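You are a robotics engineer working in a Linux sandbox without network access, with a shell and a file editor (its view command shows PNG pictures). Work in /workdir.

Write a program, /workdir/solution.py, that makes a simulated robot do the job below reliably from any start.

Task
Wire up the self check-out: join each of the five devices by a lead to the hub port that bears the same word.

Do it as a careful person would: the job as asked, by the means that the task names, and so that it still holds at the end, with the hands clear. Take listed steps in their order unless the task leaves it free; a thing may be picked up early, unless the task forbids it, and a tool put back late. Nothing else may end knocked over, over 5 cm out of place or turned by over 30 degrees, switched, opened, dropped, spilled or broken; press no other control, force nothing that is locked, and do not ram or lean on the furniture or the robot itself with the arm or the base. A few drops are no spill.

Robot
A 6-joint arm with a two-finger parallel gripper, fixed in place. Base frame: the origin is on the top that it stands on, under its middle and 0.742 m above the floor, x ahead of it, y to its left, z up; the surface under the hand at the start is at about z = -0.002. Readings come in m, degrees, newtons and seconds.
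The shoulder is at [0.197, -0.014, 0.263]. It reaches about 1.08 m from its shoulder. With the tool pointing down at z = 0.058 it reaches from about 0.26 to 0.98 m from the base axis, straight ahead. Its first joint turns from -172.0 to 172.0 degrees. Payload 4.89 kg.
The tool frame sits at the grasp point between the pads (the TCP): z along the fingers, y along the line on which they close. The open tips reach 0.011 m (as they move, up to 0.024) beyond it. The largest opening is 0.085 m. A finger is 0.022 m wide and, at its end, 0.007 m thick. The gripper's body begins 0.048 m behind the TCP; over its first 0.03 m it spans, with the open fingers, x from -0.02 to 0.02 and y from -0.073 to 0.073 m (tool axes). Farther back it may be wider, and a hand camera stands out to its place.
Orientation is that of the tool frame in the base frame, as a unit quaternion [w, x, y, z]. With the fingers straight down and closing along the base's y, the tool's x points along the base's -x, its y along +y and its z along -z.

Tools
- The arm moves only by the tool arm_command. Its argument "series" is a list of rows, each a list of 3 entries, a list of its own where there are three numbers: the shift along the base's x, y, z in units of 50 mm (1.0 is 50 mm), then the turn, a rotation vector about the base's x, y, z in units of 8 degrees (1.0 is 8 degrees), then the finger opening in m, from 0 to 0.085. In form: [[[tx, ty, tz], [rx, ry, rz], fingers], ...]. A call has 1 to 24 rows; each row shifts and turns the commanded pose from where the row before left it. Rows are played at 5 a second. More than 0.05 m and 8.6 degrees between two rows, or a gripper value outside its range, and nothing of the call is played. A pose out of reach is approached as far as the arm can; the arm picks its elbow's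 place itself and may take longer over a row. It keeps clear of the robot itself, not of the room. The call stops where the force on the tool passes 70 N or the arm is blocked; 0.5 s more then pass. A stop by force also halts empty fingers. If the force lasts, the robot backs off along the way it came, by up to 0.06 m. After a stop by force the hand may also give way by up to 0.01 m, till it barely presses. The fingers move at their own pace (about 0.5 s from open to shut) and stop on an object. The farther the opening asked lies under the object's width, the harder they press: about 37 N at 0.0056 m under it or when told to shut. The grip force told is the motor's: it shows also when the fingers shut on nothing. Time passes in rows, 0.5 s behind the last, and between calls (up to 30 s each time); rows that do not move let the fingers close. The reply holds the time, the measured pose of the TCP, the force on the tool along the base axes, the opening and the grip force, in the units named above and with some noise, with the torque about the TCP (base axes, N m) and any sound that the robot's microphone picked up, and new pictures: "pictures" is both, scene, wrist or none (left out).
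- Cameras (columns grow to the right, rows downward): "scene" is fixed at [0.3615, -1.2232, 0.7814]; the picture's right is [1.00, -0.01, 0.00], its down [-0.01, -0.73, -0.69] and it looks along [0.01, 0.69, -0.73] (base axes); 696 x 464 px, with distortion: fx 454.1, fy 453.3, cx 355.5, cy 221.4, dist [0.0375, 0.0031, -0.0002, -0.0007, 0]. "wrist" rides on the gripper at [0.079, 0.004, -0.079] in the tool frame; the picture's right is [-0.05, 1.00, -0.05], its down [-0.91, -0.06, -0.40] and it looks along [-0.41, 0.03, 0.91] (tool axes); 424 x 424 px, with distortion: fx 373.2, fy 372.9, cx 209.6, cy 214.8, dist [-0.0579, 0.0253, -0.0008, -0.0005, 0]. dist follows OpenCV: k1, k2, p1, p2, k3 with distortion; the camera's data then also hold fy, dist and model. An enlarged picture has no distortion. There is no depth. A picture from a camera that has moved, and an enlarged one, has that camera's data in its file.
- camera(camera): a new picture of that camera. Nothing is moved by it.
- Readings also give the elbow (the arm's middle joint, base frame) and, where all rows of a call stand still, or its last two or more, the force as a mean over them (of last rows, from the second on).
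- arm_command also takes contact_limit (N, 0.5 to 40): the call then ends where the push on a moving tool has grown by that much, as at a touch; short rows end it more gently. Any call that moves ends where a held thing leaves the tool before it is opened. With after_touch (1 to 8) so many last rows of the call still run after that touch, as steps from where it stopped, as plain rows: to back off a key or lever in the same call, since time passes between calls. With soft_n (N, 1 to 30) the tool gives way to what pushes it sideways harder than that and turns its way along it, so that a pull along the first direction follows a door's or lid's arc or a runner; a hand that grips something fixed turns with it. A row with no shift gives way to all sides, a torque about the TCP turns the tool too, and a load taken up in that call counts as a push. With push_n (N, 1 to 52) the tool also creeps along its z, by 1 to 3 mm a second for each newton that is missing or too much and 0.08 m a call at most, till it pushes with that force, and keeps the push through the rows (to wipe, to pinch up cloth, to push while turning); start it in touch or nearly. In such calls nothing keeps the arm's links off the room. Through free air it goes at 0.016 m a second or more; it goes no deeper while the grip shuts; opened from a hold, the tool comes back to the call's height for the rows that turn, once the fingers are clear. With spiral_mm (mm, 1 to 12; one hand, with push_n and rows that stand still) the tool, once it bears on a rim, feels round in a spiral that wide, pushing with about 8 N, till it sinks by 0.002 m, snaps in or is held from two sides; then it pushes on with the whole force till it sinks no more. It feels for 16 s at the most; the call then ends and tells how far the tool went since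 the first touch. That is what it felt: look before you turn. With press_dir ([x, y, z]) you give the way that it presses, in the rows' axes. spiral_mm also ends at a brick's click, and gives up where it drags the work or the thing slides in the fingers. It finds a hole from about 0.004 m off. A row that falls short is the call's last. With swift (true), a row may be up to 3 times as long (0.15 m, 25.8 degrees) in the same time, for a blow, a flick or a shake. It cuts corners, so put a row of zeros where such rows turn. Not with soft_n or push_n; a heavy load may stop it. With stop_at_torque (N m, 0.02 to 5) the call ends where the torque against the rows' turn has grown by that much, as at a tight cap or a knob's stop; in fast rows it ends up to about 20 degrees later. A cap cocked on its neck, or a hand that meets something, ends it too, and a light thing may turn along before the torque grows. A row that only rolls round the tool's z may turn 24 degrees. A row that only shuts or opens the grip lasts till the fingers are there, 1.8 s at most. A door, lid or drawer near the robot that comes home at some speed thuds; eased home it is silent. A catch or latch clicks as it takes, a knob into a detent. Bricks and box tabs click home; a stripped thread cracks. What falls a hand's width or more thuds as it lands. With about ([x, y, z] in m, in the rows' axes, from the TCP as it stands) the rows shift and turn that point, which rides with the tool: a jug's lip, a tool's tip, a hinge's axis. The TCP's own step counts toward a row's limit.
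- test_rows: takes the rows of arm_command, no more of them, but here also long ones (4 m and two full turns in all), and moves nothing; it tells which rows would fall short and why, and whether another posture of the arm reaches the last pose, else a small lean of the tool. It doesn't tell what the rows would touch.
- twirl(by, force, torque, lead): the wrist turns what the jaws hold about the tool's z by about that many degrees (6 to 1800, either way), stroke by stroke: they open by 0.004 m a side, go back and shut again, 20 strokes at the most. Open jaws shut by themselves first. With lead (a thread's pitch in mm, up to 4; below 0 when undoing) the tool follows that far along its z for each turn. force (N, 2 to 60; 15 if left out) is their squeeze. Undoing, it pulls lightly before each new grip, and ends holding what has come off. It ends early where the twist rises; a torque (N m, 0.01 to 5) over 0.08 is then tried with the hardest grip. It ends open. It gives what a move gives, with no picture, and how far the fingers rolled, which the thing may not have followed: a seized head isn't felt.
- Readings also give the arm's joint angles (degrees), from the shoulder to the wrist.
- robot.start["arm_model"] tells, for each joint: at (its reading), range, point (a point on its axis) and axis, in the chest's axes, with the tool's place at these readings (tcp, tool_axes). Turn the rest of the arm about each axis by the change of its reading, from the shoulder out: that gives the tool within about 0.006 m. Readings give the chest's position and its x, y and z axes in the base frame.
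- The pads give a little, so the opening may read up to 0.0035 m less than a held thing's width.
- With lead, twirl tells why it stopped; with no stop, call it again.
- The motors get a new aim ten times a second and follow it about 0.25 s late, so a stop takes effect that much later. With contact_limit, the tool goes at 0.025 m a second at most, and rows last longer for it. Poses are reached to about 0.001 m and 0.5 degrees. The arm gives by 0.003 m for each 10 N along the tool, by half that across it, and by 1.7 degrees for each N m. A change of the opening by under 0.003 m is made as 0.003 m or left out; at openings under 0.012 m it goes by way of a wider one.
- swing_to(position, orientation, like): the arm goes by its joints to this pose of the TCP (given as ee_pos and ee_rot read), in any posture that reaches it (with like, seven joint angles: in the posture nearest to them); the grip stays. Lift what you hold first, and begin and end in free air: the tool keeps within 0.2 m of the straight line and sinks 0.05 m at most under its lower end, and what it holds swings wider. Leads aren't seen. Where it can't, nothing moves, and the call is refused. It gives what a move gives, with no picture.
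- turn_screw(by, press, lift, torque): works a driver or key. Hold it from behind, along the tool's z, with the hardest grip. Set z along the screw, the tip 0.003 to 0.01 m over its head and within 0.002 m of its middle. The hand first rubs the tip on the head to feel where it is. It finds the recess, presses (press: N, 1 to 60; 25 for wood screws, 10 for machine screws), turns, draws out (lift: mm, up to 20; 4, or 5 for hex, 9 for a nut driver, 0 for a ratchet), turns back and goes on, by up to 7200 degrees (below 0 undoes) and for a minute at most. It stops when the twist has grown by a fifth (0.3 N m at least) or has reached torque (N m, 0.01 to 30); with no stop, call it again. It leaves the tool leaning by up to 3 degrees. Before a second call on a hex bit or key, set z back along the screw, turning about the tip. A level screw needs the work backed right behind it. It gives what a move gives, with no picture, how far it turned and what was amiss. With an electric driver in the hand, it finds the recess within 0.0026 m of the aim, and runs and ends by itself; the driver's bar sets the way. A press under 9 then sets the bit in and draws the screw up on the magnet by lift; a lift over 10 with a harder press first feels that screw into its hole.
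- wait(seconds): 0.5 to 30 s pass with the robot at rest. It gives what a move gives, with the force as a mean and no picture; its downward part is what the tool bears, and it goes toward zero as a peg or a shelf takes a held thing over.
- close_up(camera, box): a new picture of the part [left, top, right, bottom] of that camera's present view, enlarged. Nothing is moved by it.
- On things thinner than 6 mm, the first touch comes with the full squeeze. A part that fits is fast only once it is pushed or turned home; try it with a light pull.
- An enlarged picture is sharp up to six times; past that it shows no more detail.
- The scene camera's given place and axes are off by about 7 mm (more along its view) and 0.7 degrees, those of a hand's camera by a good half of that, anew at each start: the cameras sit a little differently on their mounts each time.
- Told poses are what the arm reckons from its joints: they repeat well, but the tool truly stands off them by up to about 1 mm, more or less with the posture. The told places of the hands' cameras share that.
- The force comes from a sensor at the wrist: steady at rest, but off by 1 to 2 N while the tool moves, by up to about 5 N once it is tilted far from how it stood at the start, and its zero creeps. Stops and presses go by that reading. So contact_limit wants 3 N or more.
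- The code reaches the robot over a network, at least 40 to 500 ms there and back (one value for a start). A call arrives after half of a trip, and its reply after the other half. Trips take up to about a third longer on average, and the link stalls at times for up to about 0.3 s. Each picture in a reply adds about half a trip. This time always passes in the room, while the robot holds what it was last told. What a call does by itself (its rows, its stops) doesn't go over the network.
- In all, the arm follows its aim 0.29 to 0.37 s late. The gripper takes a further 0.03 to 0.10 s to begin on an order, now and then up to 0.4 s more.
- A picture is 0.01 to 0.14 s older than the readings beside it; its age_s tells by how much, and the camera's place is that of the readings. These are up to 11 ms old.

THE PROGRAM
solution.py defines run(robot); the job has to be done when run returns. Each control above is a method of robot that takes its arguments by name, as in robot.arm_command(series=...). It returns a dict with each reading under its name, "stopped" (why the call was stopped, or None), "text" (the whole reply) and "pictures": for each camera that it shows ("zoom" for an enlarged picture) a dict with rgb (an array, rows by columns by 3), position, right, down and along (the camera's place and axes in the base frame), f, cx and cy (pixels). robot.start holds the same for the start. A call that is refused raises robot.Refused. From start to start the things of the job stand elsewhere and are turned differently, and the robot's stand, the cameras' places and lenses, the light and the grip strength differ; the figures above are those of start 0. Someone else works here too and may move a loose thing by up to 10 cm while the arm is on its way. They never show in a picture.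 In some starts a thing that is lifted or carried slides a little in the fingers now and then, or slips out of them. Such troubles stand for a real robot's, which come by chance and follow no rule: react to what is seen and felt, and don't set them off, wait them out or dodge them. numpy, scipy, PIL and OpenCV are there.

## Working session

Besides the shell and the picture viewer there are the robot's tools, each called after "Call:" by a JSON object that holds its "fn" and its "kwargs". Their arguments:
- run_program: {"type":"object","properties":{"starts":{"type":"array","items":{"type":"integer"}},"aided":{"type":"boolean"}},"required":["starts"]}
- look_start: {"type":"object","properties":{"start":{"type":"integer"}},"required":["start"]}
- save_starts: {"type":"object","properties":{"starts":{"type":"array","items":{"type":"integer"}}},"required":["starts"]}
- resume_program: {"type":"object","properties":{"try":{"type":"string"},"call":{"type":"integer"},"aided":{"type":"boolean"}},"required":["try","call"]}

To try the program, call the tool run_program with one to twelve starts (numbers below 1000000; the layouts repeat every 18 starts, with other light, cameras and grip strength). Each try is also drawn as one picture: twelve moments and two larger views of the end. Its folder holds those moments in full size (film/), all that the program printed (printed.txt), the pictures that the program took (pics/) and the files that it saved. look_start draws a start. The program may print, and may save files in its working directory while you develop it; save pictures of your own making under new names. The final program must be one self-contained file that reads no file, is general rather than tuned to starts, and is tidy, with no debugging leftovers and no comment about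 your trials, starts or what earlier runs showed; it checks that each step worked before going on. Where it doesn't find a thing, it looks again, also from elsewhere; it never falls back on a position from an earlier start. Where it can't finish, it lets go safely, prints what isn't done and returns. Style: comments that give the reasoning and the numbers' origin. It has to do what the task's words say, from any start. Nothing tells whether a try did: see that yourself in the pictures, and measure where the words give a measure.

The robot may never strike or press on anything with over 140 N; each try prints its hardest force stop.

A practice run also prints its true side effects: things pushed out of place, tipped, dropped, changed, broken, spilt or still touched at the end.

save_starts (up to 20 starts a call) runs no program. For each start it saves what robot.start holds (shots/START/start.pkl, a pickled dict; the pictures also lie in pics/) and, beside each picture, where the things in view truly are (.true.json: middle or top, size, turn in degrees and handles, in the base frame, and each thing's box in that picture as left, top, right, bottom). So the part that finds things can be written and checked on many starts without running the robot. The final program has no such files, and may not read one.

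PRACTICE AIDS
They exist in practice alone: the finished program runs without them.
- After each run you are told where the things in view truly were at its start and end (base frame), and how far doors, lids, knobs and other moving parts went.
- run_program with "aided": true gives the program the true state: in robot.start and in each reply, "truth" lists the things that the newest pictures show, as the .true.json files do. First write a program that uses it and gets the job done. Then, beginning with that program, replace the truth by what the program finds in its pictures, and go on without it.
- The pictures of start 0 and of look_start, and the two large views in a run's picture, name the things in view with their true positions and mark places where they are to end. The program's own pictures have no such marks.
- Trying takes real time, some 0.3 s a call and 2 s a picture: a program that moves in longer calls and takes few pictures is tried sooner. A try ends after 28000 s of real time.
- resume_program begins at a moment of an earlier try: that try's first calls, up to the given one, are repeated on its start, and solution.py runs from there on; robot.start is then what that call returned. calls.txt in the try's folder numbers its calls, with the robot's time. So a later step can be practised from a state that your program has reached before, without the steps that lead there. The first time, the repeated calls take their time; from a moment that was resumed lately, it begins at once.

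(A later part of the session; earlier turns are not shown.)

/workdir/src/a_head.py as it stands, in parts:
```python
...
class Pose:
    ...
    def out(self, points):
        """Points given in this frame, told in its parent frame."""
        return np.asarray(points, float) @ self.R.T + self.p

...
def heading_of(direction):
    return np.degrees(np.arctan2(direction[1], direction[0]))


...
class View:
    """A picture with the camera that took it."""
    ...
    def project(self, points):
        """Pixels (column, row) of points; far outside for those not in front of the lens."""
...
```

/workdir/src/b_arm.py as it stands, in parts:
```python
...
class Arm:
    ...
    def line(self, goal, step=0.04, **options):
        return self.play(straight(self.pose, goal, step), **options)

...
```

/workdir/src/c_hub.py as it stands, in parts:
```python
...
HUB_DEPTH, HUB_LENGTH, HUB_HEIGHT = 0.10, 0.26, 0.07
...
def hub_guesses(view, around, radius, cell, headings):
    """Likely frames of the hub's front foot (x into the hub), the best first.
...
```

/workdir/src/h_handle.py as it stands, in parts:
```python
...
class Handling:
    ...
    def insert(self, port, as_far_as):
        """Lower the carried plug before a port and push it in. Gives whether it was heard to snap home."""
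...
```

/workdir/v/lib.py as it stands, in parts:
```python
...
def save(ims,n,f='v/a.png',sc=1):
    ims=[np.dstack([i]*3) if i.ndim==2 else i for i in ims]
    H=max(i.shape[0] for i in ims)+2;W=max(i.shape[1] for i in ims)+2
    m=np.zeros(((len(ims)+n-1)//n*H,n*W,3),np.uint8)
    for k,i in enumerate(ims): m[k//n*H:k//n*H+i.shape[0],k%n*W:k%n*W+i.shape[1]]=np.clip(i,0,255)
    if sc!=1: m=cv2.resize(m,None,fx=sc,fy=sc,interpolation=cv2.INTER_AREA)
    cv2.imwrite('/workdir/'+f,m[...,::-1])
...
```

Call:
{"fn": "run_program", "kwargs": {"starts": [109,110,114,115,121,124,108,111,112,116,122,123]}}

```text
start 109: the program ran to its end; ended at 902 s after 604 calls; force stops 0; side effects: none; picture: runs/024_start109/film.png
truly, at the start (base frame, m): grey lead middle [0.216, -0.36, -0.007]; grey plug middle [0.272, -0.43, -0.004], turned -100.0 degrees; grey plug middle [0.286, -0.325, -0.004], turned -117.0 degrees; black lead middle [0.222, -0.287, -0.006]; black plug middle [0.328, -0.448, -0.004], turned -126.0 degrees; black plug middle [0.352, -0.196, -0.004], turned -110.0 degrees; yellow lead middle [0.041, -0.697, -0.007]; yellow plug middle [0.128, -0.441, -0.003], turned -104.0 degrees; yellow plug middle [0.155, -0.946, -0.003], turned -78.0 degrees; blue lead middle [0.123, -0.637, -0.007]; blue plug middle [0.212, -0.562, -0.003], turned -119.0 degrees; blue plug middle [0.236, -0.756, -0.003], turned -94.0 degrees; red lead middle [0.138, -0.663, -0.007]; red plug middle [0.18, -0.604, -0.003], turned -84.0 degrees; red plug middle [0.214, -0.703, -0.003], turned -85.0 degrees
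truly, at the end (base frame, m): grey lead middle [0.285, -0.358, 0.026]; grey plug middle [0.34, -0.426, 0.032], turned -99.0 degrees; grey plug middle [0.358, -0.308, 0.032], turned -99.0 degrees; black lead middle [0.247, -0.307, 0.005]; black plug middle [0.333, -0.473, 0.032], turned -99.0 degrees; black plug middle [0.38, -0.171, 0.031], turned -99.0 degrees; yellow lead middle [0.146, -0.709, 0.002]; yellow plug middle [0.328, -0.521, 0.031], turned -99.0 degrees; yellow plug middle [0.263, -0.936, 0.032], turned -99.0 degrees; blue lead middle [0.206, -0.679, 0.008]; blue plug middle [0.32, -0.569, 0.031], turned -99.0 degrees; blue plug middle [0.282, -0.82, 0.032], turned -99.0 degrees; red lead middle [0.246, -0.659, 0.026]; red plug middle [0.313, -0.617, 0.031], turned -99.0 degrees; red plug middle [0.297, -0.717, 0.031], turned -99.0 degrees
All five leads are plugged in at both ends.

start 110: the program ran to its end; ended at 771 s after 524 calls; force stops 0; side effects: none; picture: runs/024_start110/film.png
truly, at the start (base frame, m): grey lead middle [0.749, -0.308, -0.001]; grey plug middle [0.718, -0.368, 0.002], turned -159.0 degrees; grey plug middle [0.771, -0.377, 0.002], turned 153.0 degrees; black lead middle [0.744, -0.216, -0.001]; black plug middle [0.622, -0.349, 0.002], turned -167.0 degrees; black plug middle [0.882, -0.347, 0.002], turned -168.0 degrees; yellow lead middle [0.327, -0.127, -0.001]; yellow plug middle [0.581, -0.211, 0.003], turned -106.0 degrees; yellow plug middle [0.218, -0.297, 0.003], turned -151.0 degrees; blue lead middle [0.413, -0.186, -0.001]; blue plug middle [0.503, -0.302, 0.003], turned 159.0 degrees; blue plug middle [0.294, -0.269, 0.003], turned -178.0 degrees; red lead middle [0.402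, -0.326, -0.001]; red plug middle [0.396, -0.404, 0.002], turned 138.0 degrees; red plug middle [0.314, -0.324, 0.002], turned 113.0 degrees
truly, at the end (base frame, m): grey lead middle [0.707, -0.397, 0.032]; grey plug middle [0.643, -0.456, 0.038], turned 174.0 degrees; grey plug middle [0.758, -0.468, 0.038], turned 174.0 degrees; black lead middle [0.768, -0.347, 0.014]; black plug middle [0.593, -0.451, 0.038], turned 174.0 degrees; black plug middle [0.897, -0.483, 0.038], turned 174.0 degrees; yellow lead middle [0.342, -0.279, 0.009]; yellow plug middle [0.544, -0.447, 0.038], turned 174.0 degrees; yellow plug middle [0.126, -0.403, 0.038], turned 174.0 degrees; blue lead middle [0.378, -0.337, 0.014]; blue plug middle [0.495, -0.442, 0.038], turned 174.0 degrees; blue plug middle [0.243, -0.416, 0.038], turned 174.0 degrees; red lead middle [0.402, -0.372, 0.033]; red plug middle [0.445, -0.437, 0.038], turned 174.0 degrees; red plug middle [0.347, -0.427, 0.038], turned 174.0 degrees
All five leads are plugged in at both ends.

start 114: the program ran to its end; ended at 947 s after 527 calls; force stops 0; side effects: none; picture: runs/024_start114/film.png
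truly, at the start (base frame, m): grey lead middle [0.703, -0.462, 0.001]; grey plug middle [0.622, -0.421, 0.004], turned 99.0 degrees; grey plug middle [0.654, -0.521, 0.004], turned 91.0 degrees; black lead middle [0.683, -0.349, 0.002]; black plug middle [0.481, -0.397, 0.004], turned 145.0 degrees; black plug middle [0.812, -0.506, 0.004], turned 177.0 degrees; yellow lead middle [0.347, -0.294, 0.002]; yellow plug middle [0.536, -0.469, 0.005], turned 167.0 degrees; yellow plug middle [0.115, -0.369, 0.005], turned 166.0 degrees; blue lead middle [0.337, -0.297, 0.004]; blue plug middle [0.405, -0.411, 0.005], turned 145.0 degrees; blue plug middle [0.19, -0.373, 0.005], turned 158.0 degrees; red lead middle [0.264, -0.365, 0.001]; red plug middle [0.303, -0.436, 0.004], turned 174.0 degrees; red plug middle [0.208, -0.409, 0.004], turned 173.0 degrees
truly, at the end (base frame, m): grey lead middle [0.607, -0.505, 0.03]; grey plug middle [0.531, -0.551, 0.038], turned 165.0 degrees; grey plug middle [0.649, -0.581, 0.037], turned 166.0 degrees; black lead middle [0.626, -0.486, 0.025]; black plug middle [0.485, -0.539, 0.038], turned 167.0 degrees; black plug middle [0.784, -0.617, 0.038], turned 167.0 degrees; yellow lead middle [0.293, -0.355, 0.011]; yellow plug middle [0.44, -0.529, 0.038], turned 165.0 degrees; yellow plug middle [0.034, -0.424, 0.038], turned 164.0 degrees; blue lead middle [0.294, -0.392, 0.015]; blue plug middle [0.395, -0.518, 0.038], turned 166.0 degrees; blue plug middle [0.147, -0.455, 0.038], turned 165.0 degrees; red lead middle [0.314, -0.437, 0.033]; red plug middle [0.35, -0.506, 0.038], turned 166.0 degrees; red plug middle [0.248, -0.479, 0.038], turned 165.0 degrees
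All five leads are plugged in at both ends.

start 115: the program ran to its end; ended at 693 s after 509 calls; force stops 0; side effects: none; picture: runs/024_start115/film.png
truly, at the start (base frame, m): grey lead middle [0.769, -0.276, -0.001]; grey plug middle [0.736, -0.358, 0.002], turned -156.0 degrees; grey plug middle [0.866, -0.304, 0.002], turned -139.0 degrees; black lead middle [0.843, -0.222, -0.001]; black plug middle [0.631, -0.34, 0.002], turned 140.0 degrees; black plug middle [1.003, -0.3, 0.002], turned 177.0 degrees; yellow lead middle [0.415, -0.153, -0.001]; yellow plug middle [0.593, -0.279, 0.003], turned 132.0 degrees; yellow plug middle [0.169, -0.285, 0.003], turned 156.0 degrees; blue lead middle [0.395, -0.233, -0.001]; blue plug middle [0.564, -0.319, 0.003], turned -144.0 degrees; blue plug middle [0.25, -0.334, 0.003], turned 170.0 degrees; red lead middle [0.432, -0.283, -0.001]; red plug middle [0.477, -0.325, 0.002], turned -179.0 degrees; red plug middle [0.433, -0.351, 0.002], turned -137.0 degrees
truly, at the end (base frame, m): grey lead middle [0.759, -0.307, 0.033]; grey plug middle [0.705, -0.377, 0.038], turned -176.0 degrees; grey plug middle [0.82, -0.37, 0.038], turned -177.0 degrees; black lead middle [0.802, -0.26, 0.012]; black plug middle [0.655, -0.38, 0.038], turned -176.0 degrees; black plug middle [0.959, -0.361, 0.038], turned -176.0 degrees; yellow lead middle [0.38, -0.252, 0.008]; yellow plug middle [0.605, -0.385, 0.038], turned -176.0 degrees; yellow plug middle [0.186, -0.411, 0.038], turned -177.0 degrees; blue lead middle [0.427, -0.298, 0.014]; blue plug middle [0.555, -0.388, 0.038], turned -176.0 degrees; blue plug middle [0.304, -0.404, 0.038], turned -176.0 degrees; red lead middle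 [0.453, -0.334, 0.034]; red plug middle [0.506, -0.392, 0.038], turned -176.0 degrees; red plug middle [0.408, -0.397, 0.039], turned -176.0 degrees
All five leads are plugged in at both ends.

start 121: the program ran to its end; ended at 758 s after 610 calls; force stops 0; side effects: none; picture: runs/024_start121/film.png
truly, at the start (base frame, m): grey lead middle [0.667, -0.387, -0.006]; grey plug middle [0.659, -0.452, -0.003], turned -129.0 degrees; grey plug middle [0.74, -0.433, -0.003], turned -162.0 degrees; black lead middle [0.714, -0.378, -0.006]; black plug middle [0.533, -0.436, -0.003], turned -176.0 degrees; black plug middle [0.853, -0.523, -0.003], turned 167.0 degrees; yellow lead middle [0.299, -0.205, -0.006]; yellow plug middle [0.529, -0.318, -0.002], turned -163.0 degrees; yellow plug middle [0.07, -0.382, -0.002], turned 160.0 degrees; blue lead middle [0.4, -0.344, -0.005]; blue plug middle [0.466, -0.475, -0.002], turned 133.0 degrees; blue plug middle [0.245, -0.391, -0.002], turned 155.0 degrees; red lead middle [0.428, -0.411, -0.006]; red plug middle [0.375, -0.46, -0.002], turned 94.0 degrees; red plug middle [0.371, -0.402, -0.002], turned 133.0 degrees
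truly, at the end (base frame, m): grey lead middle [0.656, -0.452, 0.027]; grey plug middle [0.587, -0.507, 0.032], turned 172.0 degrees; grey plug middle [0.705, -0.524, 0.033], turned 171.0 degrees; black lead middle [0.715, -0.413, 0.007]; black plug middle [0.54, -0.5, 0.032], turned 172.0 degrees; black plug middle [0.843, -0.545, 0.033], turned 171.0 degrees; yellow lead middle [0.303, -0.319, 0.004]; yellow plug middle [0.491, -0.494, 0.033], turned 173.0 degrees; yellow plug middle [0.076, -0.432, 0.033], turned 172.0 degrees; blue lead middle [0.328, -0.37, 0.009]; blue plug middle [0.444, -0.487, 0.033], turned 171.0 degrees; blue plug middle [0.193, -0.45, 0.032], turned 171.0 degrees; red lead middle [0.355, -0.414, 0.028]; red plug middle [0.396, -0.481, 0.033], turned 171.0 degrees; red plug middle [0.296, -0.465, 0.032], turned 172.0 degrees
All five leads are plugged in at both ends.

start 124: the program ran to its end; ended at 1012 s after 803 calls; force stops 1, the hardest at 112 N; side effects: none; picture: runs/024_start124/film.png
truly, at the start (base frame, m): grey lead middle [0.715, -0.233, -0.001]; grey plug middle [0.694, -0.315, 0.002], turned -152.0 degrees; grey plug middle [0.798, -0.267, 0.002], turned -149.0 degrees; black lead middle [0.731, -0.195, -0.001]; black plug middle [0.59, -0.35, 0.002], turned 178.0 degrees; black plug middle [0.935, -0.243, 0.002], turned -129.0 degrees; yellow lead middle [0.328, -0.208, -0.001]; yellow plug middle [0.574, -0.293, 0.003], turned -167.0 degrees; yellow plug middle [0.169, -0.375, 0.003], turned -137.0 degrees; blue lead middle [0.42, -0.238, -0.001]; blue plug middle [0.542, -0.33, 0.003], turned -174.0 degrees; blue plug middle [0.293, -0.355, 0.003], turned 163.0 degrees; red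 lead middle [0.328, -0.268, 0.001]; red plug middle [0.394, -0.265, 0.002], turned -131.0 degrees; red plug middle [0.371, -0.324, 0.002], turned -102.0 degrees
truly, at the end (base frame, m): grey lead middle [0.708, -0.313, 0.032]; grey plug middle [0.655, -0.383, 0.037], turned -176.0 degrees; grey plug middle [0.771, -0.374, 0.037], turned -175.0 degrees; black lead middle [0.757, -0.267, 0.012]; black plug middle [0.606, -0.387, 0.037], turned -175.0 degrees; black plug middle [0.91, -0.363, 0.038], turned -174.0 degrees; yellow lead middle [0.335, -0.264, 0.008]; yellow plug middle [0.557, -0.393, 0.037], turned -175.0 degrees; yellow plug middle [0.138, -0.425, 0.037], turned -176.0 degrees; blue lead middle [0.373, -0.31, 0.012]; blue plug middle [0.508, -0.397, 0.037], turned -175.0 degrees; blue plug middle [0.256, -0.416, 0.037], turned -175.0 degrees; red lead middle [0.405, -0.345, 0.034]; red plug middle [0.459, -0.401, 0.037], turned -176.0 degrees; red plug middle [0.359, -0.408, 0.038], turned -175.0 degrees
found 0 ports in place of ten; looking again
All five leads are plugged in at both ends.

start 108: the program ran to its end; ended at 792 s after 555 calls; force stops 0; side effects: none; picture: runs/024_start108/film.png
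truly, at the start (base frame, m): grey lead middle [0.33, -0.25, 0.001]; grey plug middle [0.395, -0.307, 0.004], turned -95.0 degrees; grey plug middle [0.392, -0.221, 0.004], turned -117.0 degrees; black lead middle [0.248, -0.232, 0.001]; black plug middle [0.327, -0.394, 0.004], turned -102.0 degrees; black plug middle [0.397, -0.094, 0.004], turned -88.0 degrees; yellow lead middle [0.33, -0.689, 0.001]; yellow plug middle [0.438, -0.431, 0.004], turned -58.0 degrees; yellow plug middle [0.489, -0.922, 0.004], turned -98.0 degrees; blue lead middle [0.349, -0.699, 0.002]; blue plug middle [0.347, -0.53, 0.004], turned -48.0 degrees; blue plug middle [0.49, -0.728, 0.004], turned -36.0 degrees; red lead middle [0.408, -0.613, 0.001]; red plug middle [0.434, -0.546, 0.004], turned -58.0 degrees; red plug middle [0.465, -0.594, 0.004], turned -25.0 degrees
truly, at the end (base frame, m): grey lead middle [0.4, -0.299, 0.032]; grey plug middle [0.475, -0.344, 0.038], turned -77.0 degrees; grey plug middle [0.449, -0.226, 0.038], turned -77.0 degrees; black lead middle [0.346, -0.263, 0.012]; black plug middle [0.485, -0.39, 0.038], turned -78.0 degrees; black plug middle [0.42, -0.089, 0.037], turned -77.0 degrees; yellow lead middle [0.402, -0.664, 0.01]; yellow plug middle [0.497, -0.436, 0.038], turned -78.0 degrees; yellow plug middle [0.585, -0.846, 0.038], turned -78.0 degrees; blue lead middle [0.439, -0.626, 0.015]; blue plug middle [0.507, -0.482, 0.038], turned -78.0 degrees; blue plug middle [0.561, -0.731, 0.038], turned -77.0 degrees; red lead middle [0.47, -0.591, 0.034]; red plug middle [0.517, -0.528, 0.038], turned -78.0 degrees; red plug middle [0.538, -0.629, 0.038], turned -78.0 degrees
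All five leads are plugged in at both ends.

start 111: the program ran to its end; ended at 1531 s after 1080 calls; force stops 0; side effects: none; picture: runs/024_start111/film.png
truly, at the start (base frame, m): grey lead middle [0.706, -0.464, -0.006]; grey plug middle [0.629, -0.464, -0.003], turned 121.0 degrees; grey plug middle [0.66, -0.518, -0.003], turned 99.0 degrees; black lead middle [0.715, -0.395, -0.006]; black plug middle [0.549, -0.464, -0.003], turned 150.0 degrees; black plug middle [0.807, -0.545, -0.003], turned 158.0 degrees; yellow lead middle [0.312, -0.27, -0.006]; yellow plug middle [0.495, -0.438, -0.002], turned 160.0 degrees; yellow plug middle [0.097, -0.332, -0.002], turned -172.0 degrees; blue lead middle [0.34, -0.263, -0.004]; blue plug middle [0.452, -0.37, -0.002], turned -172.0 degrees; blue plug middle [0.209, -0.363, -0.002], turned 169.0 degrees; red lead middle [0.316, -0.324, -0.006]; red plug middle [0.364, -0.386, -0.003], turned -179.0 degrees; red plug middle [0.276, -0.382, -0.003], turned -170.0 degrees
truly, at the end (base frame, m): grey lead middle [0.619, -0.502, 0.026]; grey plug middle [0.548, -0.552, 0.032], turned 166.0 degrees; grey plug middle [0.663, -0.579, 0.032], turned 167.0 degrees; black lead middle [0.668, -0.471, 0.005]; black plug middle [0.501, -0.541, 0.031], turned 167.0 degrees; black plug middle [0.8, -0.61, 0.032], turned 168.0 degrees; yellow lead middle [0.304, -0.394, 0.01]; yellow plug middle [0.454, -0.532, 0.032], turned 167.0 degrees; yellow plug middle [0.045, -0.436, 0.032], turned 166.0 degrees; blue lead middle [0.306, -0.4, 0.008]; blue plug middle [0.407, -0.521, 0.032], turned 167.0 degrees; blue plug middle [0.159, -0.464, 0.032], turned 169.0 degrees; red lead middle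 [0.323, -0.441, 0.023]; red plug middle [0.36, -0.511, 0.032], turned 167.0 degrees; red plug middle [0.261, -0.487, 0.032], turned 167.0 degrees
the yellow lead at its device: the arm fell short
the yellow lead at its device: the arm fell short
the yellow lead at its device: the plug does not go into its port
All five leads are plugged in at both ends.

start 112: the program ran to its end; ended at 1059 s after 640 calls; force stops 0; side effects: none; picture: runs/024_start112/film.png
truly, at the start (base frame, m): grey lead middle [0.744, -0.429, -0.006]; grey plug middle [0.659, -0.456, -0.003], turned 150.0 degrees; grey plug middle [0.75, -0.499, -0.003], turned 122.0 degrees; black lead middle [0.744, -0.295, -0.005]; black plug middle [0.551, -0.363, -0.003], turned 162.0 degrees; black plug middle [0.896, -0.424, -0.003], turned 174.0 degrees; yellow lead middle [0.408, -0.276, -0.006]; yellow plug middle [0.559, -0.43, -0.003], turned 158.0 degrees; yellow plug middle [0.147, -0.263, -0.003], turned 132.0 degrees; blue lead middle [0.298, -0.364, -0.006]; blue plug middle [0.434, -0.447, -0.003], turned -172.0 degrees; blue plug middle [0.223, -0.464, -0.003], turned -126.0 degrees; red lead middle [0.353, -0.353, -0.006]; red plug middle [0.402, -0.405, -0.003], turned 175.0 degrees; red plug middle [0.325, -0.414, -0.003], turned -152.0 degrees
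truly, at the end (base frame, m): grey lead middle [0.672, -0.486, 0.024]; grey plug middle [0.602, -0.538, 0.03], turned 170.0 degrees; grey plug middle [0.722, -0.559, 0.031], turned 170.0 degrees; black lead middle [0.729, -0.45, 0.007]; black plug middle [0.556, -0.529, 0.032], turned 170.0 degrees; black plug middle [0.86, -0.583, 0.03], turned 171.0 degrees; yellow lead middle [0.344, -0.354, 0.002]; yellow plug middle [0.51, -0.524, 0.031], turned 170.0 degrees; yellow plug middle [0.096, -0.452, 0.031], turned 170.0 degrees; blue lead middle [0.362, -0.399, 0.008]; blue plug middle [0.464, -0.516, 0.031], turned 170.0 degrees; blue plug middle [0.212, -0.473, 0.031], turned 170.0 degrees; red lead middle [0.377, -0.442, 0.026]; red plug middle [0.418, -0.508, 0.031], turned 170.0 degrees; red plug middle [0.315, -0.489, 0.031], turned 170.0 degrees
All five leads are plugged in at both ends.

start 116: the program ran to its end; ended at 967 s after 580 calls; force stops 0; side effects: none; picture: runs/024_start116/film.png
truly, at the start (base frame, m): grey lead middle [0.266, -0.335, -0.003]; grey plug middle [0.35, -0.366, 0.0], turned -99.0 degrees; grey plug middle [0.314, -0.285, 0.0], turned -86.0 degrees; black lead middle [0.231, -0.289, -0.003]; black plug middle [0.352, -0.433, 0.0], turned -86.0 degrees; black plug middle [0.329, -0.129, 0.0], turned -86.0 degrees; yellow lead middle [0.291, -0.736, -0.002]; yellow plug middle [0.383, -0.576, 0.001], turned -94.0 degrees; yellow plug middle [0.489, -0.931, 0.0], turned -99.0 degrees; blue lead middle [0.252, -0.686, -0.001]; blue plug middle [0.365, -0.548, 0.0], turned -81.0 degrees; blue plug middle [0.332, -0.792, 0.001], turned -68.0 degrees; red lead middle [0.373, -0.71, -0.003];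 red plug middle [0.403, -0.635, 0.0], turned -57.0 degrees; red plug middle [0.443, -0.724, 0.0], turned -56.0 degrees
truly, at the end (base frame, m): grey lead middle [0.394, -0.343, 0.027]; grey plug middle [0.462, -0.398, 0.033], turned -87.0 degrees; grey plug middle [0.453, -0.276, 0.033], turned -86.0 degrees; black lead middle [0.346, -0.297, 0.009]; black plug middle [0.465, -0.444, 0.033], turned -86.0 degrees; black plug middle [0.444, -0.137, 0.033], turned -86.0 degrees; yellow lead middle [0.364, -0.717, 0.006]; yellow plug middle [0.471, -0.491, 0.033], turned -86.0 degrees; yellow plug middle [0.5, -0.909, 0.033], turned -86.0 degrees; blue lead middle [0.384, -0.67, 0.012]; blue plug middle [0.474, -0.537, 0.033], turned -86.0 degrees; blue plug middle [0.493, -0.792, 0.033], turned -86.0 degrees; red lead middle [0.423, -0.64, 0.03]; red plug middle [0.477, -0.583, 0.034], turned -85.0 degrees; red plug middle [0.484, -0.688, 0.033], turned -86.0 degrees
All five leads are plugged in at both ends.

start 122: the program ran to its end; ended at 797 s after 536 calls; force stops 0; side effects: none; picture: runs/024_start122/film.png
truly, at the start (base frame, m): grey lead middle [0.212, -0.368, 0.001]; grey plug middle [0.287, -0.412, 0.004], turned -78.0 degrees; grey plug middle [0.264, -0.299, 0.004], turned -79.0 degrees; black lead middle [0.137, -0.401, 0.001]; black plug middle [0.296, -0.496, 0.004], turned -36.0 degrees; black plug middle [0.174, -0.23, 0.004], turned -68.0 degrees; yellow lead middle [0.112, -0.707, 0.001]; yellow plug middle [0.142, -0.568, 0.005], turned -133.0 degrees; yellow plug middle [0.332, -0.885, 0.005], turned -95.0 degrees; blue lead middle [0.217, -0.669, 0.002]; blue plug middle [0.318, -0.55, 0.005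], turned -93.0 degrees; blue plug middle [0.321, -0.805, 0.005], turned -102.0 degrees; red lead middle [0.221, -0.743, 0.002]; red plug middle [0.226, -0.658, 0.005], turned -35.0 degrees; red plug middle [0.279, -0.731, 0.005], turned -22.0 degrees
truly, at the end (base frame, m): grey lead middle [0.27, -0.361, 0.033]; grey plug middle [0.337, -0.418, 0.038], turned -87.0 degrees; grey plug middle [0.329, -0.296, 0.038], turned -87.0 degrees; black lead middle [0.221, -0.301, 0.014]; black plug middle [0.34, -0.465, 0.038], turned -87.0 degrees; black plug middle [0.321, -0.157, 0.038], turned -86.0 degrees; yellow lead middle [0.215, -0.734, 0.01]; yellow plug middle [0.345, -0.511, 0.038], turned -87.0 degrees; yellow plug middle [0.37, -0.93, 0.038], turned -87.0 degrees; blue lead middle [0.26, -0.691, 0.015]; blue plug middle [0.348, -0.557, 0.038], turned -86.0 degrees; blue plug middle [0.364, -0.812, 0.038], turned -86.0 degrees; red lead middle [0.297, -0.66, 0.033]; red plug middle [0.351, -0.603, 0.038], turned -86.0 degrees; red plug middle [0.356, -0.708, 0.038], turned -87.0 degrees
All five leads are plugged in at both ends.

start 123: the program ran to its end; ended at 916 s after 656 calls; force stops 0; side effects: none; picture: runs/024_start123/film.png
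truly, at the start (base frame, m): grey lead middle [0.151, -0.372, -0.002]; grey plug middle [0.164, -0.45, -0.001], turned -124.0 degrees; grey plug middle [0.253, -0.345, -0.001], turned -84.0 degrees; black lead middle [0.176, -0.301, -0.001]; black plug middle [0.351, -0.434, -0.001], turned -95.0 degrees; black plug middle [0.208, -0.137, -0.001], turned -99.0 degrees; yellow lead middle [0.217, -0.696, -0.004]; yellow plug middle [0.326, -0.453, 0.0], turned -90.0 degrees; yellow plug middle [0.374, -0.871, 0.0], turned -86.0 degrees; blue lead middle [0.306, -0.675, -0.004]; blue plug middle [0.401, -0.558, 0.0], turned -88.0 degrees; blue plug middle [0.424, -0.77, 0.0], turned -80.0 degrees; red lead middle [0.298, -0.679, -0.004]; red plug middle [0.354, -0.646, 0.0], turned -112.0 degrees; red plug middle [0.355, -0.703, 0.0], turned -58.0 degrees
truly, at the end (base frame, m): grey lead middle [0.305, -0.318, 0.028]; grey plug middle [0.38, -0.365, 0.035], turned -81.0 degrees; grey plug middle [0.36, -0.25, 0.035], turned -80.0 degrees; black lead middle [0.254, -0.291, 0.015]; black plug middle [0.387, -0.414, 0.035], turned -81.0 degrees; black plug middle [0.337, -0.112, 0.035], turned -81.0 degrees; yellow lead middle [0.303, -0.709, 0.006]; yellow plug middle [0.398, -0.462, 0.035], turned -80.0 degrees; yellow plug middle [0.467, -0.876, 0.035], turned -80.0 degrees; blue lead middle [0.33, -0.651, 0.011]; blue plug middle [0.406, -0.51, 0.035], turned -81.0 degrees; blue plug middle [0.448, -0.76, 0.035], turned -81.0 degrees; red lead middle [0.363, -0.617, 0.029]; red plug middle [0.414, -0.558, 0.035], turned -81.0 degrees; red plug middle [0.431, -0.657, 0.035], turned -80.0 degrees
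the yellow lead at its device: the plug has rolled over in the fingers
All five leads are plugged in at both ends.
```

```bash
cd /workdir && ls runs/024_start124 runs/024_start124/film; head -12 runs/024_start124/calls.txt | cut -c1-220; grep -n -i -E "stop|block|short" runs/024_start124/calls.txt | cut -c1-250 | head; ls runs/024_start124/pics | head -20; grep -n -i -E "stop|block|short" runs/024_start111/calls.txt | cut -c1-250 | head
```

```text
runs/024_start124:
calls.txt
film
film.png
pics
printed.txt
solution.py

runs/024_start124/film:
00_0s.png
01_34s.png
02_80s.png
03_118s.png
04_172s.png
05_239s.png
06_359s.png
07_494s.png
08_619s.png
09_729s.png
10_901s.png
11_1012s.png
1 0.1 s camera
2 0.2 s camera
3 3.3 s arm_command
4 3.4 s camera
5 6.2 s arm_command
6 6.3 s camera
7 8.2 s arm_command
8 8.3 s camera
9 10.9 s arm_command
10 11.1 s camera
11 13.1 s arm_command
12 13.2 s camera
000_scene.json
000_scene.png
000_wrist.json
000_wrist.png
001_wrist.json
001_wrist.png
002_scene.json
002_scene.png
004_wrist.json
004_wrist.png
007_wrist.json
007_wrist.png
009_wrist.json
009_wrist.png
011_wrist.json
011_wrist.png
014_wrist.json
014_wrist.png
016_wrist.json
016_wrist.png
```

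View /workdir/runs/024_start124/film.png

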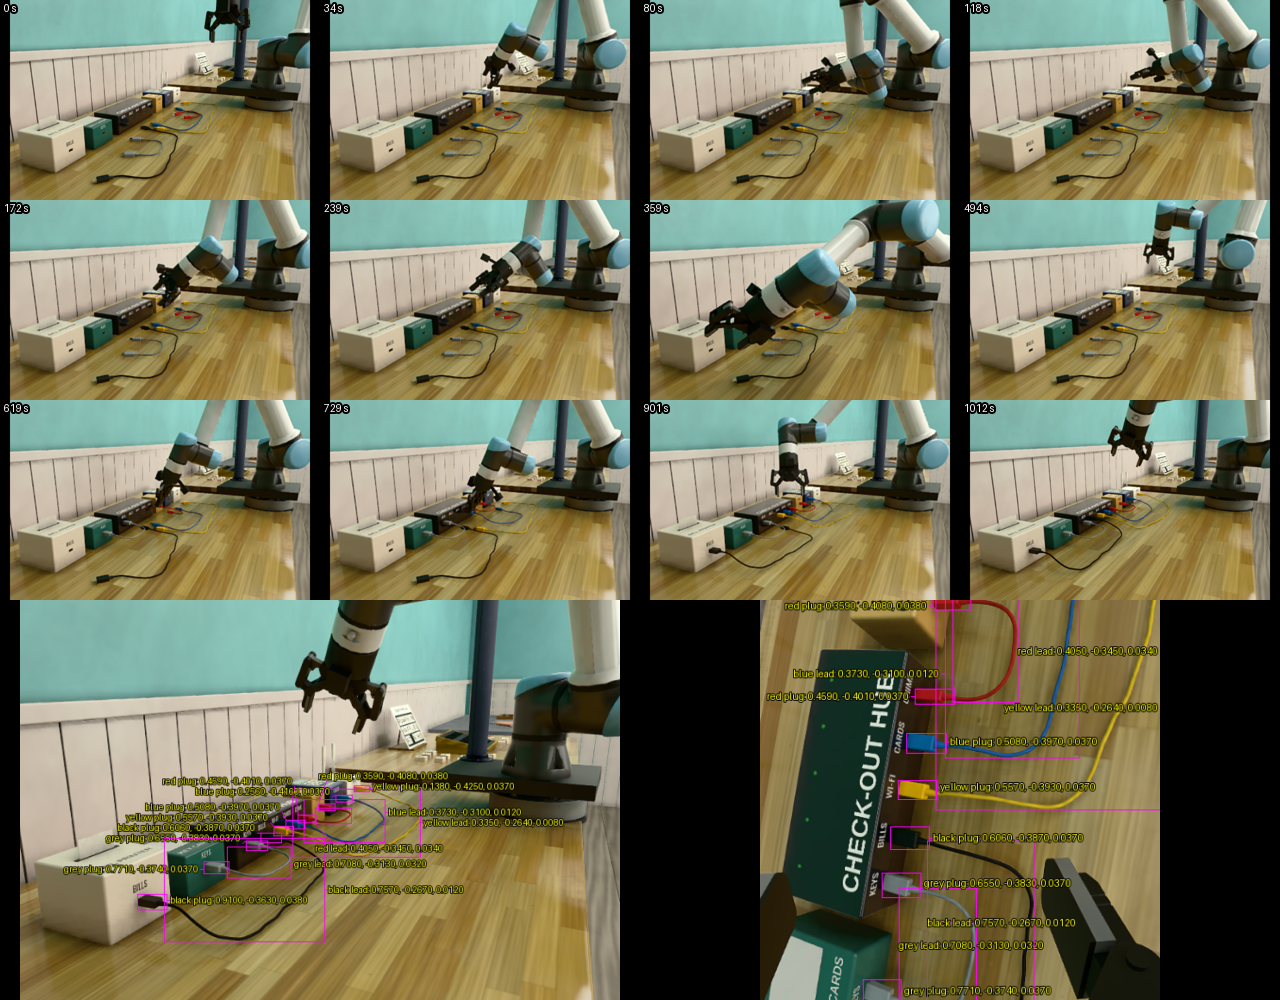

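```bash
cd /workdir && export OMP_NUM_THREADS=1 && cat runs/024_start124/pics/002_scene.json | head -c 700; echo; cat > v/hb.py <<'EOF'
import sys,json,glob; sys.path.insert(0,'/workdir')
exec(''.join(open(f).read() for f in sorted(glob.glob('/workdir/src/*.py'))))
from PIL import Image
np.set_printoptions(suppress=True,precision=3,linewidth=200)
def load(f):
    j=json.load(open(f+'.json')); j['rgb']=np.array(Image.open(f+'.png').convert('RGB')); return j
def draw(v,g,im,col):
    c=np.array([(x,y,z) for x in (0,HUB_DEPTH) for y in (-HUB_LENGTH/2,HUB_LENGTH/2) for z in (0,HUB_HEIGHT)])
    P=v.project(g.out(c)).astype(int)
    for a in range(8):
        for b in (1,2,4):
            if a&b==0: cv2.line(im,tuple(P[a].tolist()),tuple(P[a|b].tolist()),col,1)
EOF
cat > /tmp/t.py <<'EOF'
exec(open('/workdir/v/hb.py').read())
d='runs/024_start124/pics/'
s=View(load(d+'002_scene')); w0=View(load(d+'000_wrist')); w=View(load(d+'004_wrist'))
print(w0.pose.p)
G=hub_guesses(s,w0.pose.p*[1,1,0],0.6,0.005,np.arange(0,360,4))
a=s.rgb.astype(np.uint8).copy(); b=w.rgb.astype(np.uint8).copy()
for g,c in zip(G,[(255,0,0),(0,255,0),(0,0,255)]): print(g.p,heading_of(g.R[:,0])); draw(s,g,a,c); draw(w,g,b,c)
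H=hub_guesses(w,G[0].p,0.25,0.003,heading_of(G[0].R[:,0])+np.arange(-12,12.1,1.5))
for g in H: print(g.p,heading_of(g.R[:,0])); draw(w,g,b,(255,0,255))
Image.fromarray(np.hstack([a,np.pad(b,((0,a.shape[0]-b.shape[0]),(0,0),(0,0)))])).save('v/a.png')
EOF
python3 /tmp/t.py
```

```text
{"position": [1.3451, 0.1546, 0.3293], "right": [-0.5033, 0.8641, 0.0], "down": [0.2126, 0.1238, -0.9693], "along": [-0.8376, -0.4878, -0.246], "f": 582.6, "cx": 350.7, "cy": 228.2, "fy": 582.2, "dist": [0.0708, -0.0102, 0.0006, 0.0001, 0], "model": "radial", "age_s": 0.054}
[ 0.386 -0.089  0.415]
[ 0.641 -0.329  0.   ] -87.99999999999999
[ 0.491 -0.329  0.   ] -64.0
[ 0.562 -0.408  0.   ] -84.99999999999999
[ 0.406 -0.408  0.   ] -89.49999999999999
[ 0.712 -0.396  0.   ] -90.99999999999999
```

View /workdir/v/a.png

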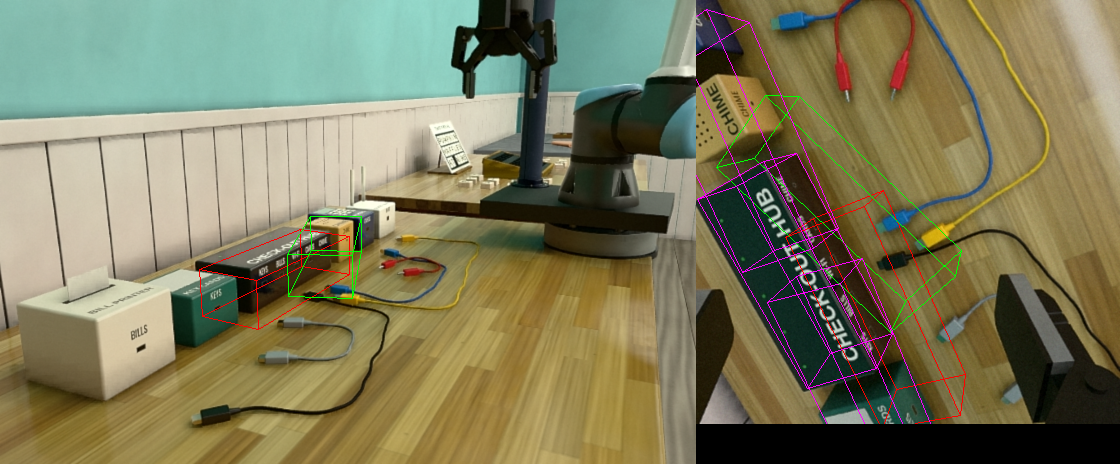

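```bash
cd /workdir && export OMP_NUM_THREADS=1 && cat > /tmp/t.py <<'EOF'
exec(open('/workdir/v/hb.py').read())
d='runs/024_start124/pics/'
fs=sorted(glob.glob(d+'*.json'),key=lambda f:int(f.split('/')[-1].split('_')[0]))
ims=[]
for f in fs[2:34]:
    j=load(f[:-5]); print(f.split('/')[-1],j['position'],np.round(j['along'],2))
    ims.append(cv2.resize(j['rgb'],(200,200),interpolation=cv2.INTER_AREA))
Image.fromarray(np.vstack([np.hstack(ims[k:k+8]) for k in range(0,32,8)])).save('v/a.png')
EOF
python3 /tmp/t.py; cat runs/024_start124/printed.txt
```

```text
001_wrist.json [0.3859, -0.0891, 0.4147] [ 0.46  0.07 -0.89]
002_scene.json [1.3451, 0.1546, 0.3293] [-0.84 -0.49 -0.25]
004_wrist.json [0.4626, -0.1807, 0.4247] [ 0.17 -0.3  -0.94]
007_wrist.json [0.4934, -0.1865, 0.2988] [ 0.02 -0.08 -1.  ]
009_wrist.json [0.5551, -0.1523, 0.174] [ 0.16 -0.47 -0.87]
011_wrist.json [0.4599, -0.1826, 0.173] [ 0.48  0.15 -0.86]
014_wrist.json [0.4242, -0.1983, 0.199] [ 0.02 -0.08 -1.  ]
016_wrist.json [0.5242, -0.2822, 0.2169] [-0.15  0.47 -0.87]
019_wrist.json [0.5446, -0.1979, 0.2164] [-0.47 -0.15 -0.87]
021_wrist.json [0.5723, -0.1698, 0.2] [ 0.03 -0.09 -1.  ]
023_wrist.json [0.4575, -0.1869, 0.1735] [ 0.03 -0.5  -0.87]
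026_zoom.json [0.0331, -0.3841, 0.1896] [ 0.24 -0.73 -0.64]
028_zoom.json [0.152, -0.3459, 0.1903] [ 0.24 -0.73 -0.64]
029_zoom.json [0.1519, -0.346, 0.1903] [ 0.24 -0.73 -0.64]
032_zoom.json [0.2717, -0.307, 0.1909] [ 0.24 -0.73 -0.64]
033_zoom.json [0.2715, -0.3071, 0.1909] [ 0.24 -0.73 -0.64]
035_zoom.json [0.3899, -0.2677, 0.1915] [ 0.24 -0.73 -0.64]
036_zoom.json [0.3899, -0.2676, 0.1914] [ 0.24 -0.73 -0.64]
039_zoom.json [0.5081, -0.2302, 0.1895] [ 0.25 -0.73 -0.64]
040_zoom.json [0.5081, -0.2302, 0.1894] [ 0.25 -0.73 -0.64]
041_zoom.json [0.5081, -0.2302, 0.1894] [ 0.25 -0.73 -0.64]
042_zoom.json [0.5081, -0.2302, 0.1894] [ 0.25 -0.73 -0.64]
043_zoom.json [0.5081, -0.2302, 0.1894] [ 0.25 -0.73 -0.64]
045_zoom.json [0.6276, -0.1908, 0.1904] [ 0.24 -0.73 -0.64]
046_zoom.json [0.6275, -0.191, 0.1904] [ 0.24 -0.73 -0.64]
047_zoom.json [0.6275, -0.1909, 0.1904] [ 0.24 -0.73 -0.64]
050_zoom.json [0.7454, -0.1532, 0.1912] [ 0.24 -0.73 -0.64]
052_zoom.json [0.863, -0.1145, 0.1901] [ 0.23 -0.73 -0.64]
055_zoom.json [0.9806, -0.0753, 0.1905] [ 0.24 -0.73 -0.64]
057_zoom.json [0.6719, -0.1963, 0.2304] [-0.09 -0.7  -0.71]
060_zoom.json [0.613, -0.1999, 0.2304] [ 0.15 -0.69 -0.71]
062_zoom.json [0.6125, -0.2541, 0.2114] [ 0.19 -0.58 -0.79]
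found 0 ports in place of ten; looking again
All five leads are plugged in at both ends.
```

View /workdir/v/a.png

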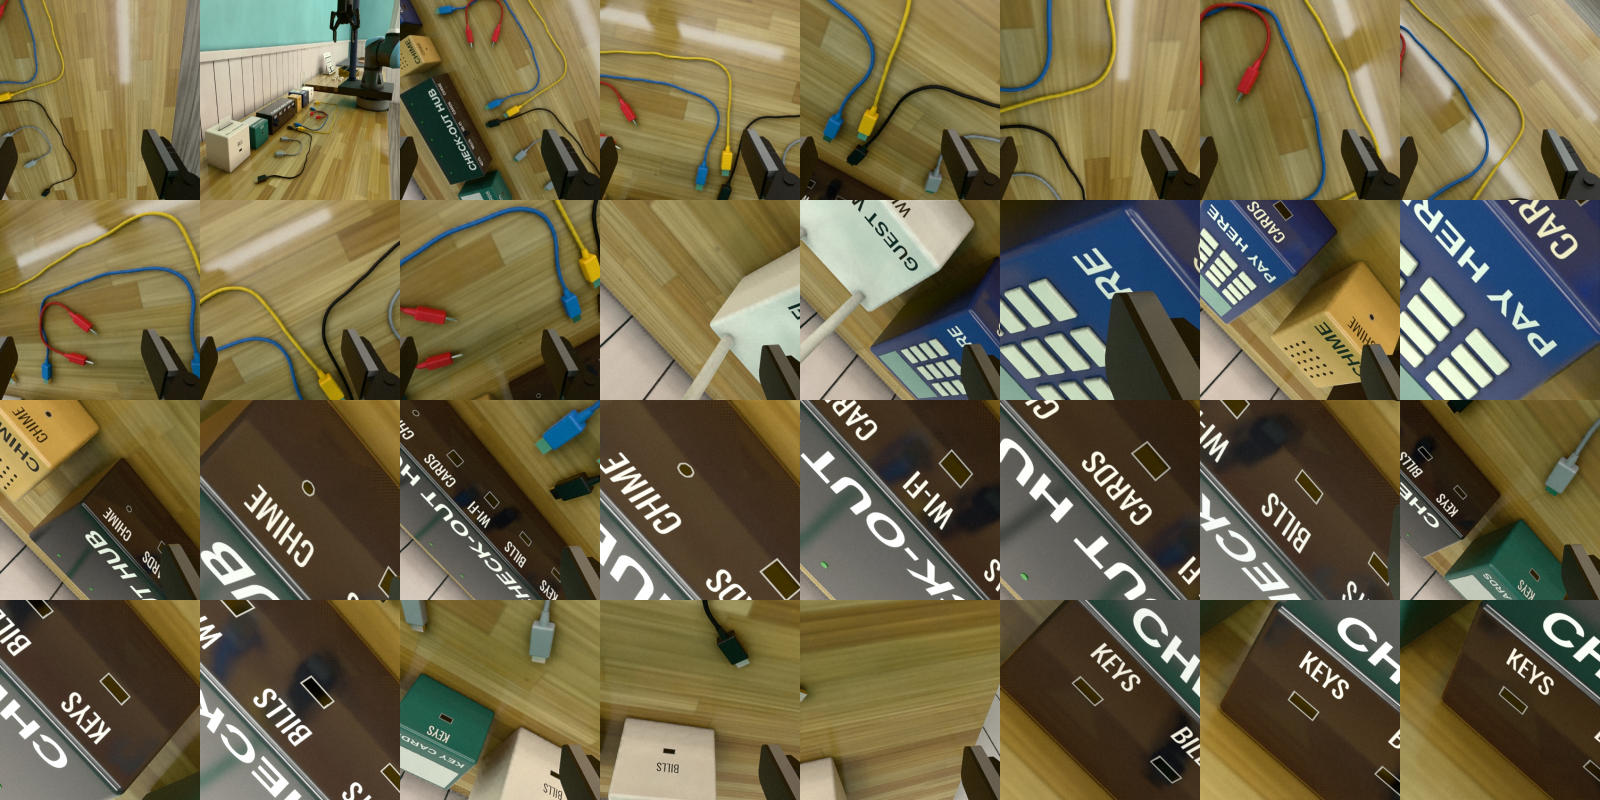

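```bash
cd /workdir && export OMP_NUM_THREADS=1 && cat > /tmp/t.py <<'EOF'
exec(open('/workdir/v/hb.py').read())
d='runs/024_start124/pics/'
s=View(load(d+'002_scene')); w=View(load(d+'004_wrist'))
for ar in ([0.464,-0.073,0],[0.465,-0.08,0],[0.462,-0.076,0]):
    G=hub_guesses(s,np.array(ar),0.6,0.005,np.arange(0,360,4)); print([(g.p.round(3).tolist(),round(heading_of(g.R[:,0]))) for g in G])
fs=sorted(glob.glob(d+'*.json'),key=lambda f:int(f.split('/')[-1].split('_')[0]))
ims=[]
T={int(l.split()[0]):l.split()[1] for l in open('runs/024_start124/calls.txt')}
for f in fs[34:34+96]:
    j=load(f[:-5]); n=int(f.split('/')[-1].split('_')[0])
    im=cv2.resize(j['rgb'],(130,130),interpolation=cv2.INTER_AREA); cv2.putText(im,'%d %s'%(n,T[n]),(2,12),0,0.4,(255,0,255),1)
    cv2.putText(im,'%.2f %.2f %.2f'%tuple(j['position']),(2,125),0,0.38,(0,255,255),1); ims.append(im)
Image.fromarray(np.vstack([np.hstack(ims[k:k+12]) for k in range(0,96,12)])).save('v/a.png')
EOF
python3 /tmp/t.py
```

```text
[([0.644, -0.328, 0.0], -88), ([0.494, -0.328, 0.0], -64)]
[([0.535, -0.305, 0.0], -60), ([0.685, -0.325, 0.0], -88)]
[([0.532, -0.306, 0.0], -60), ([0.682, -0.326, 0.0], -88)]
```

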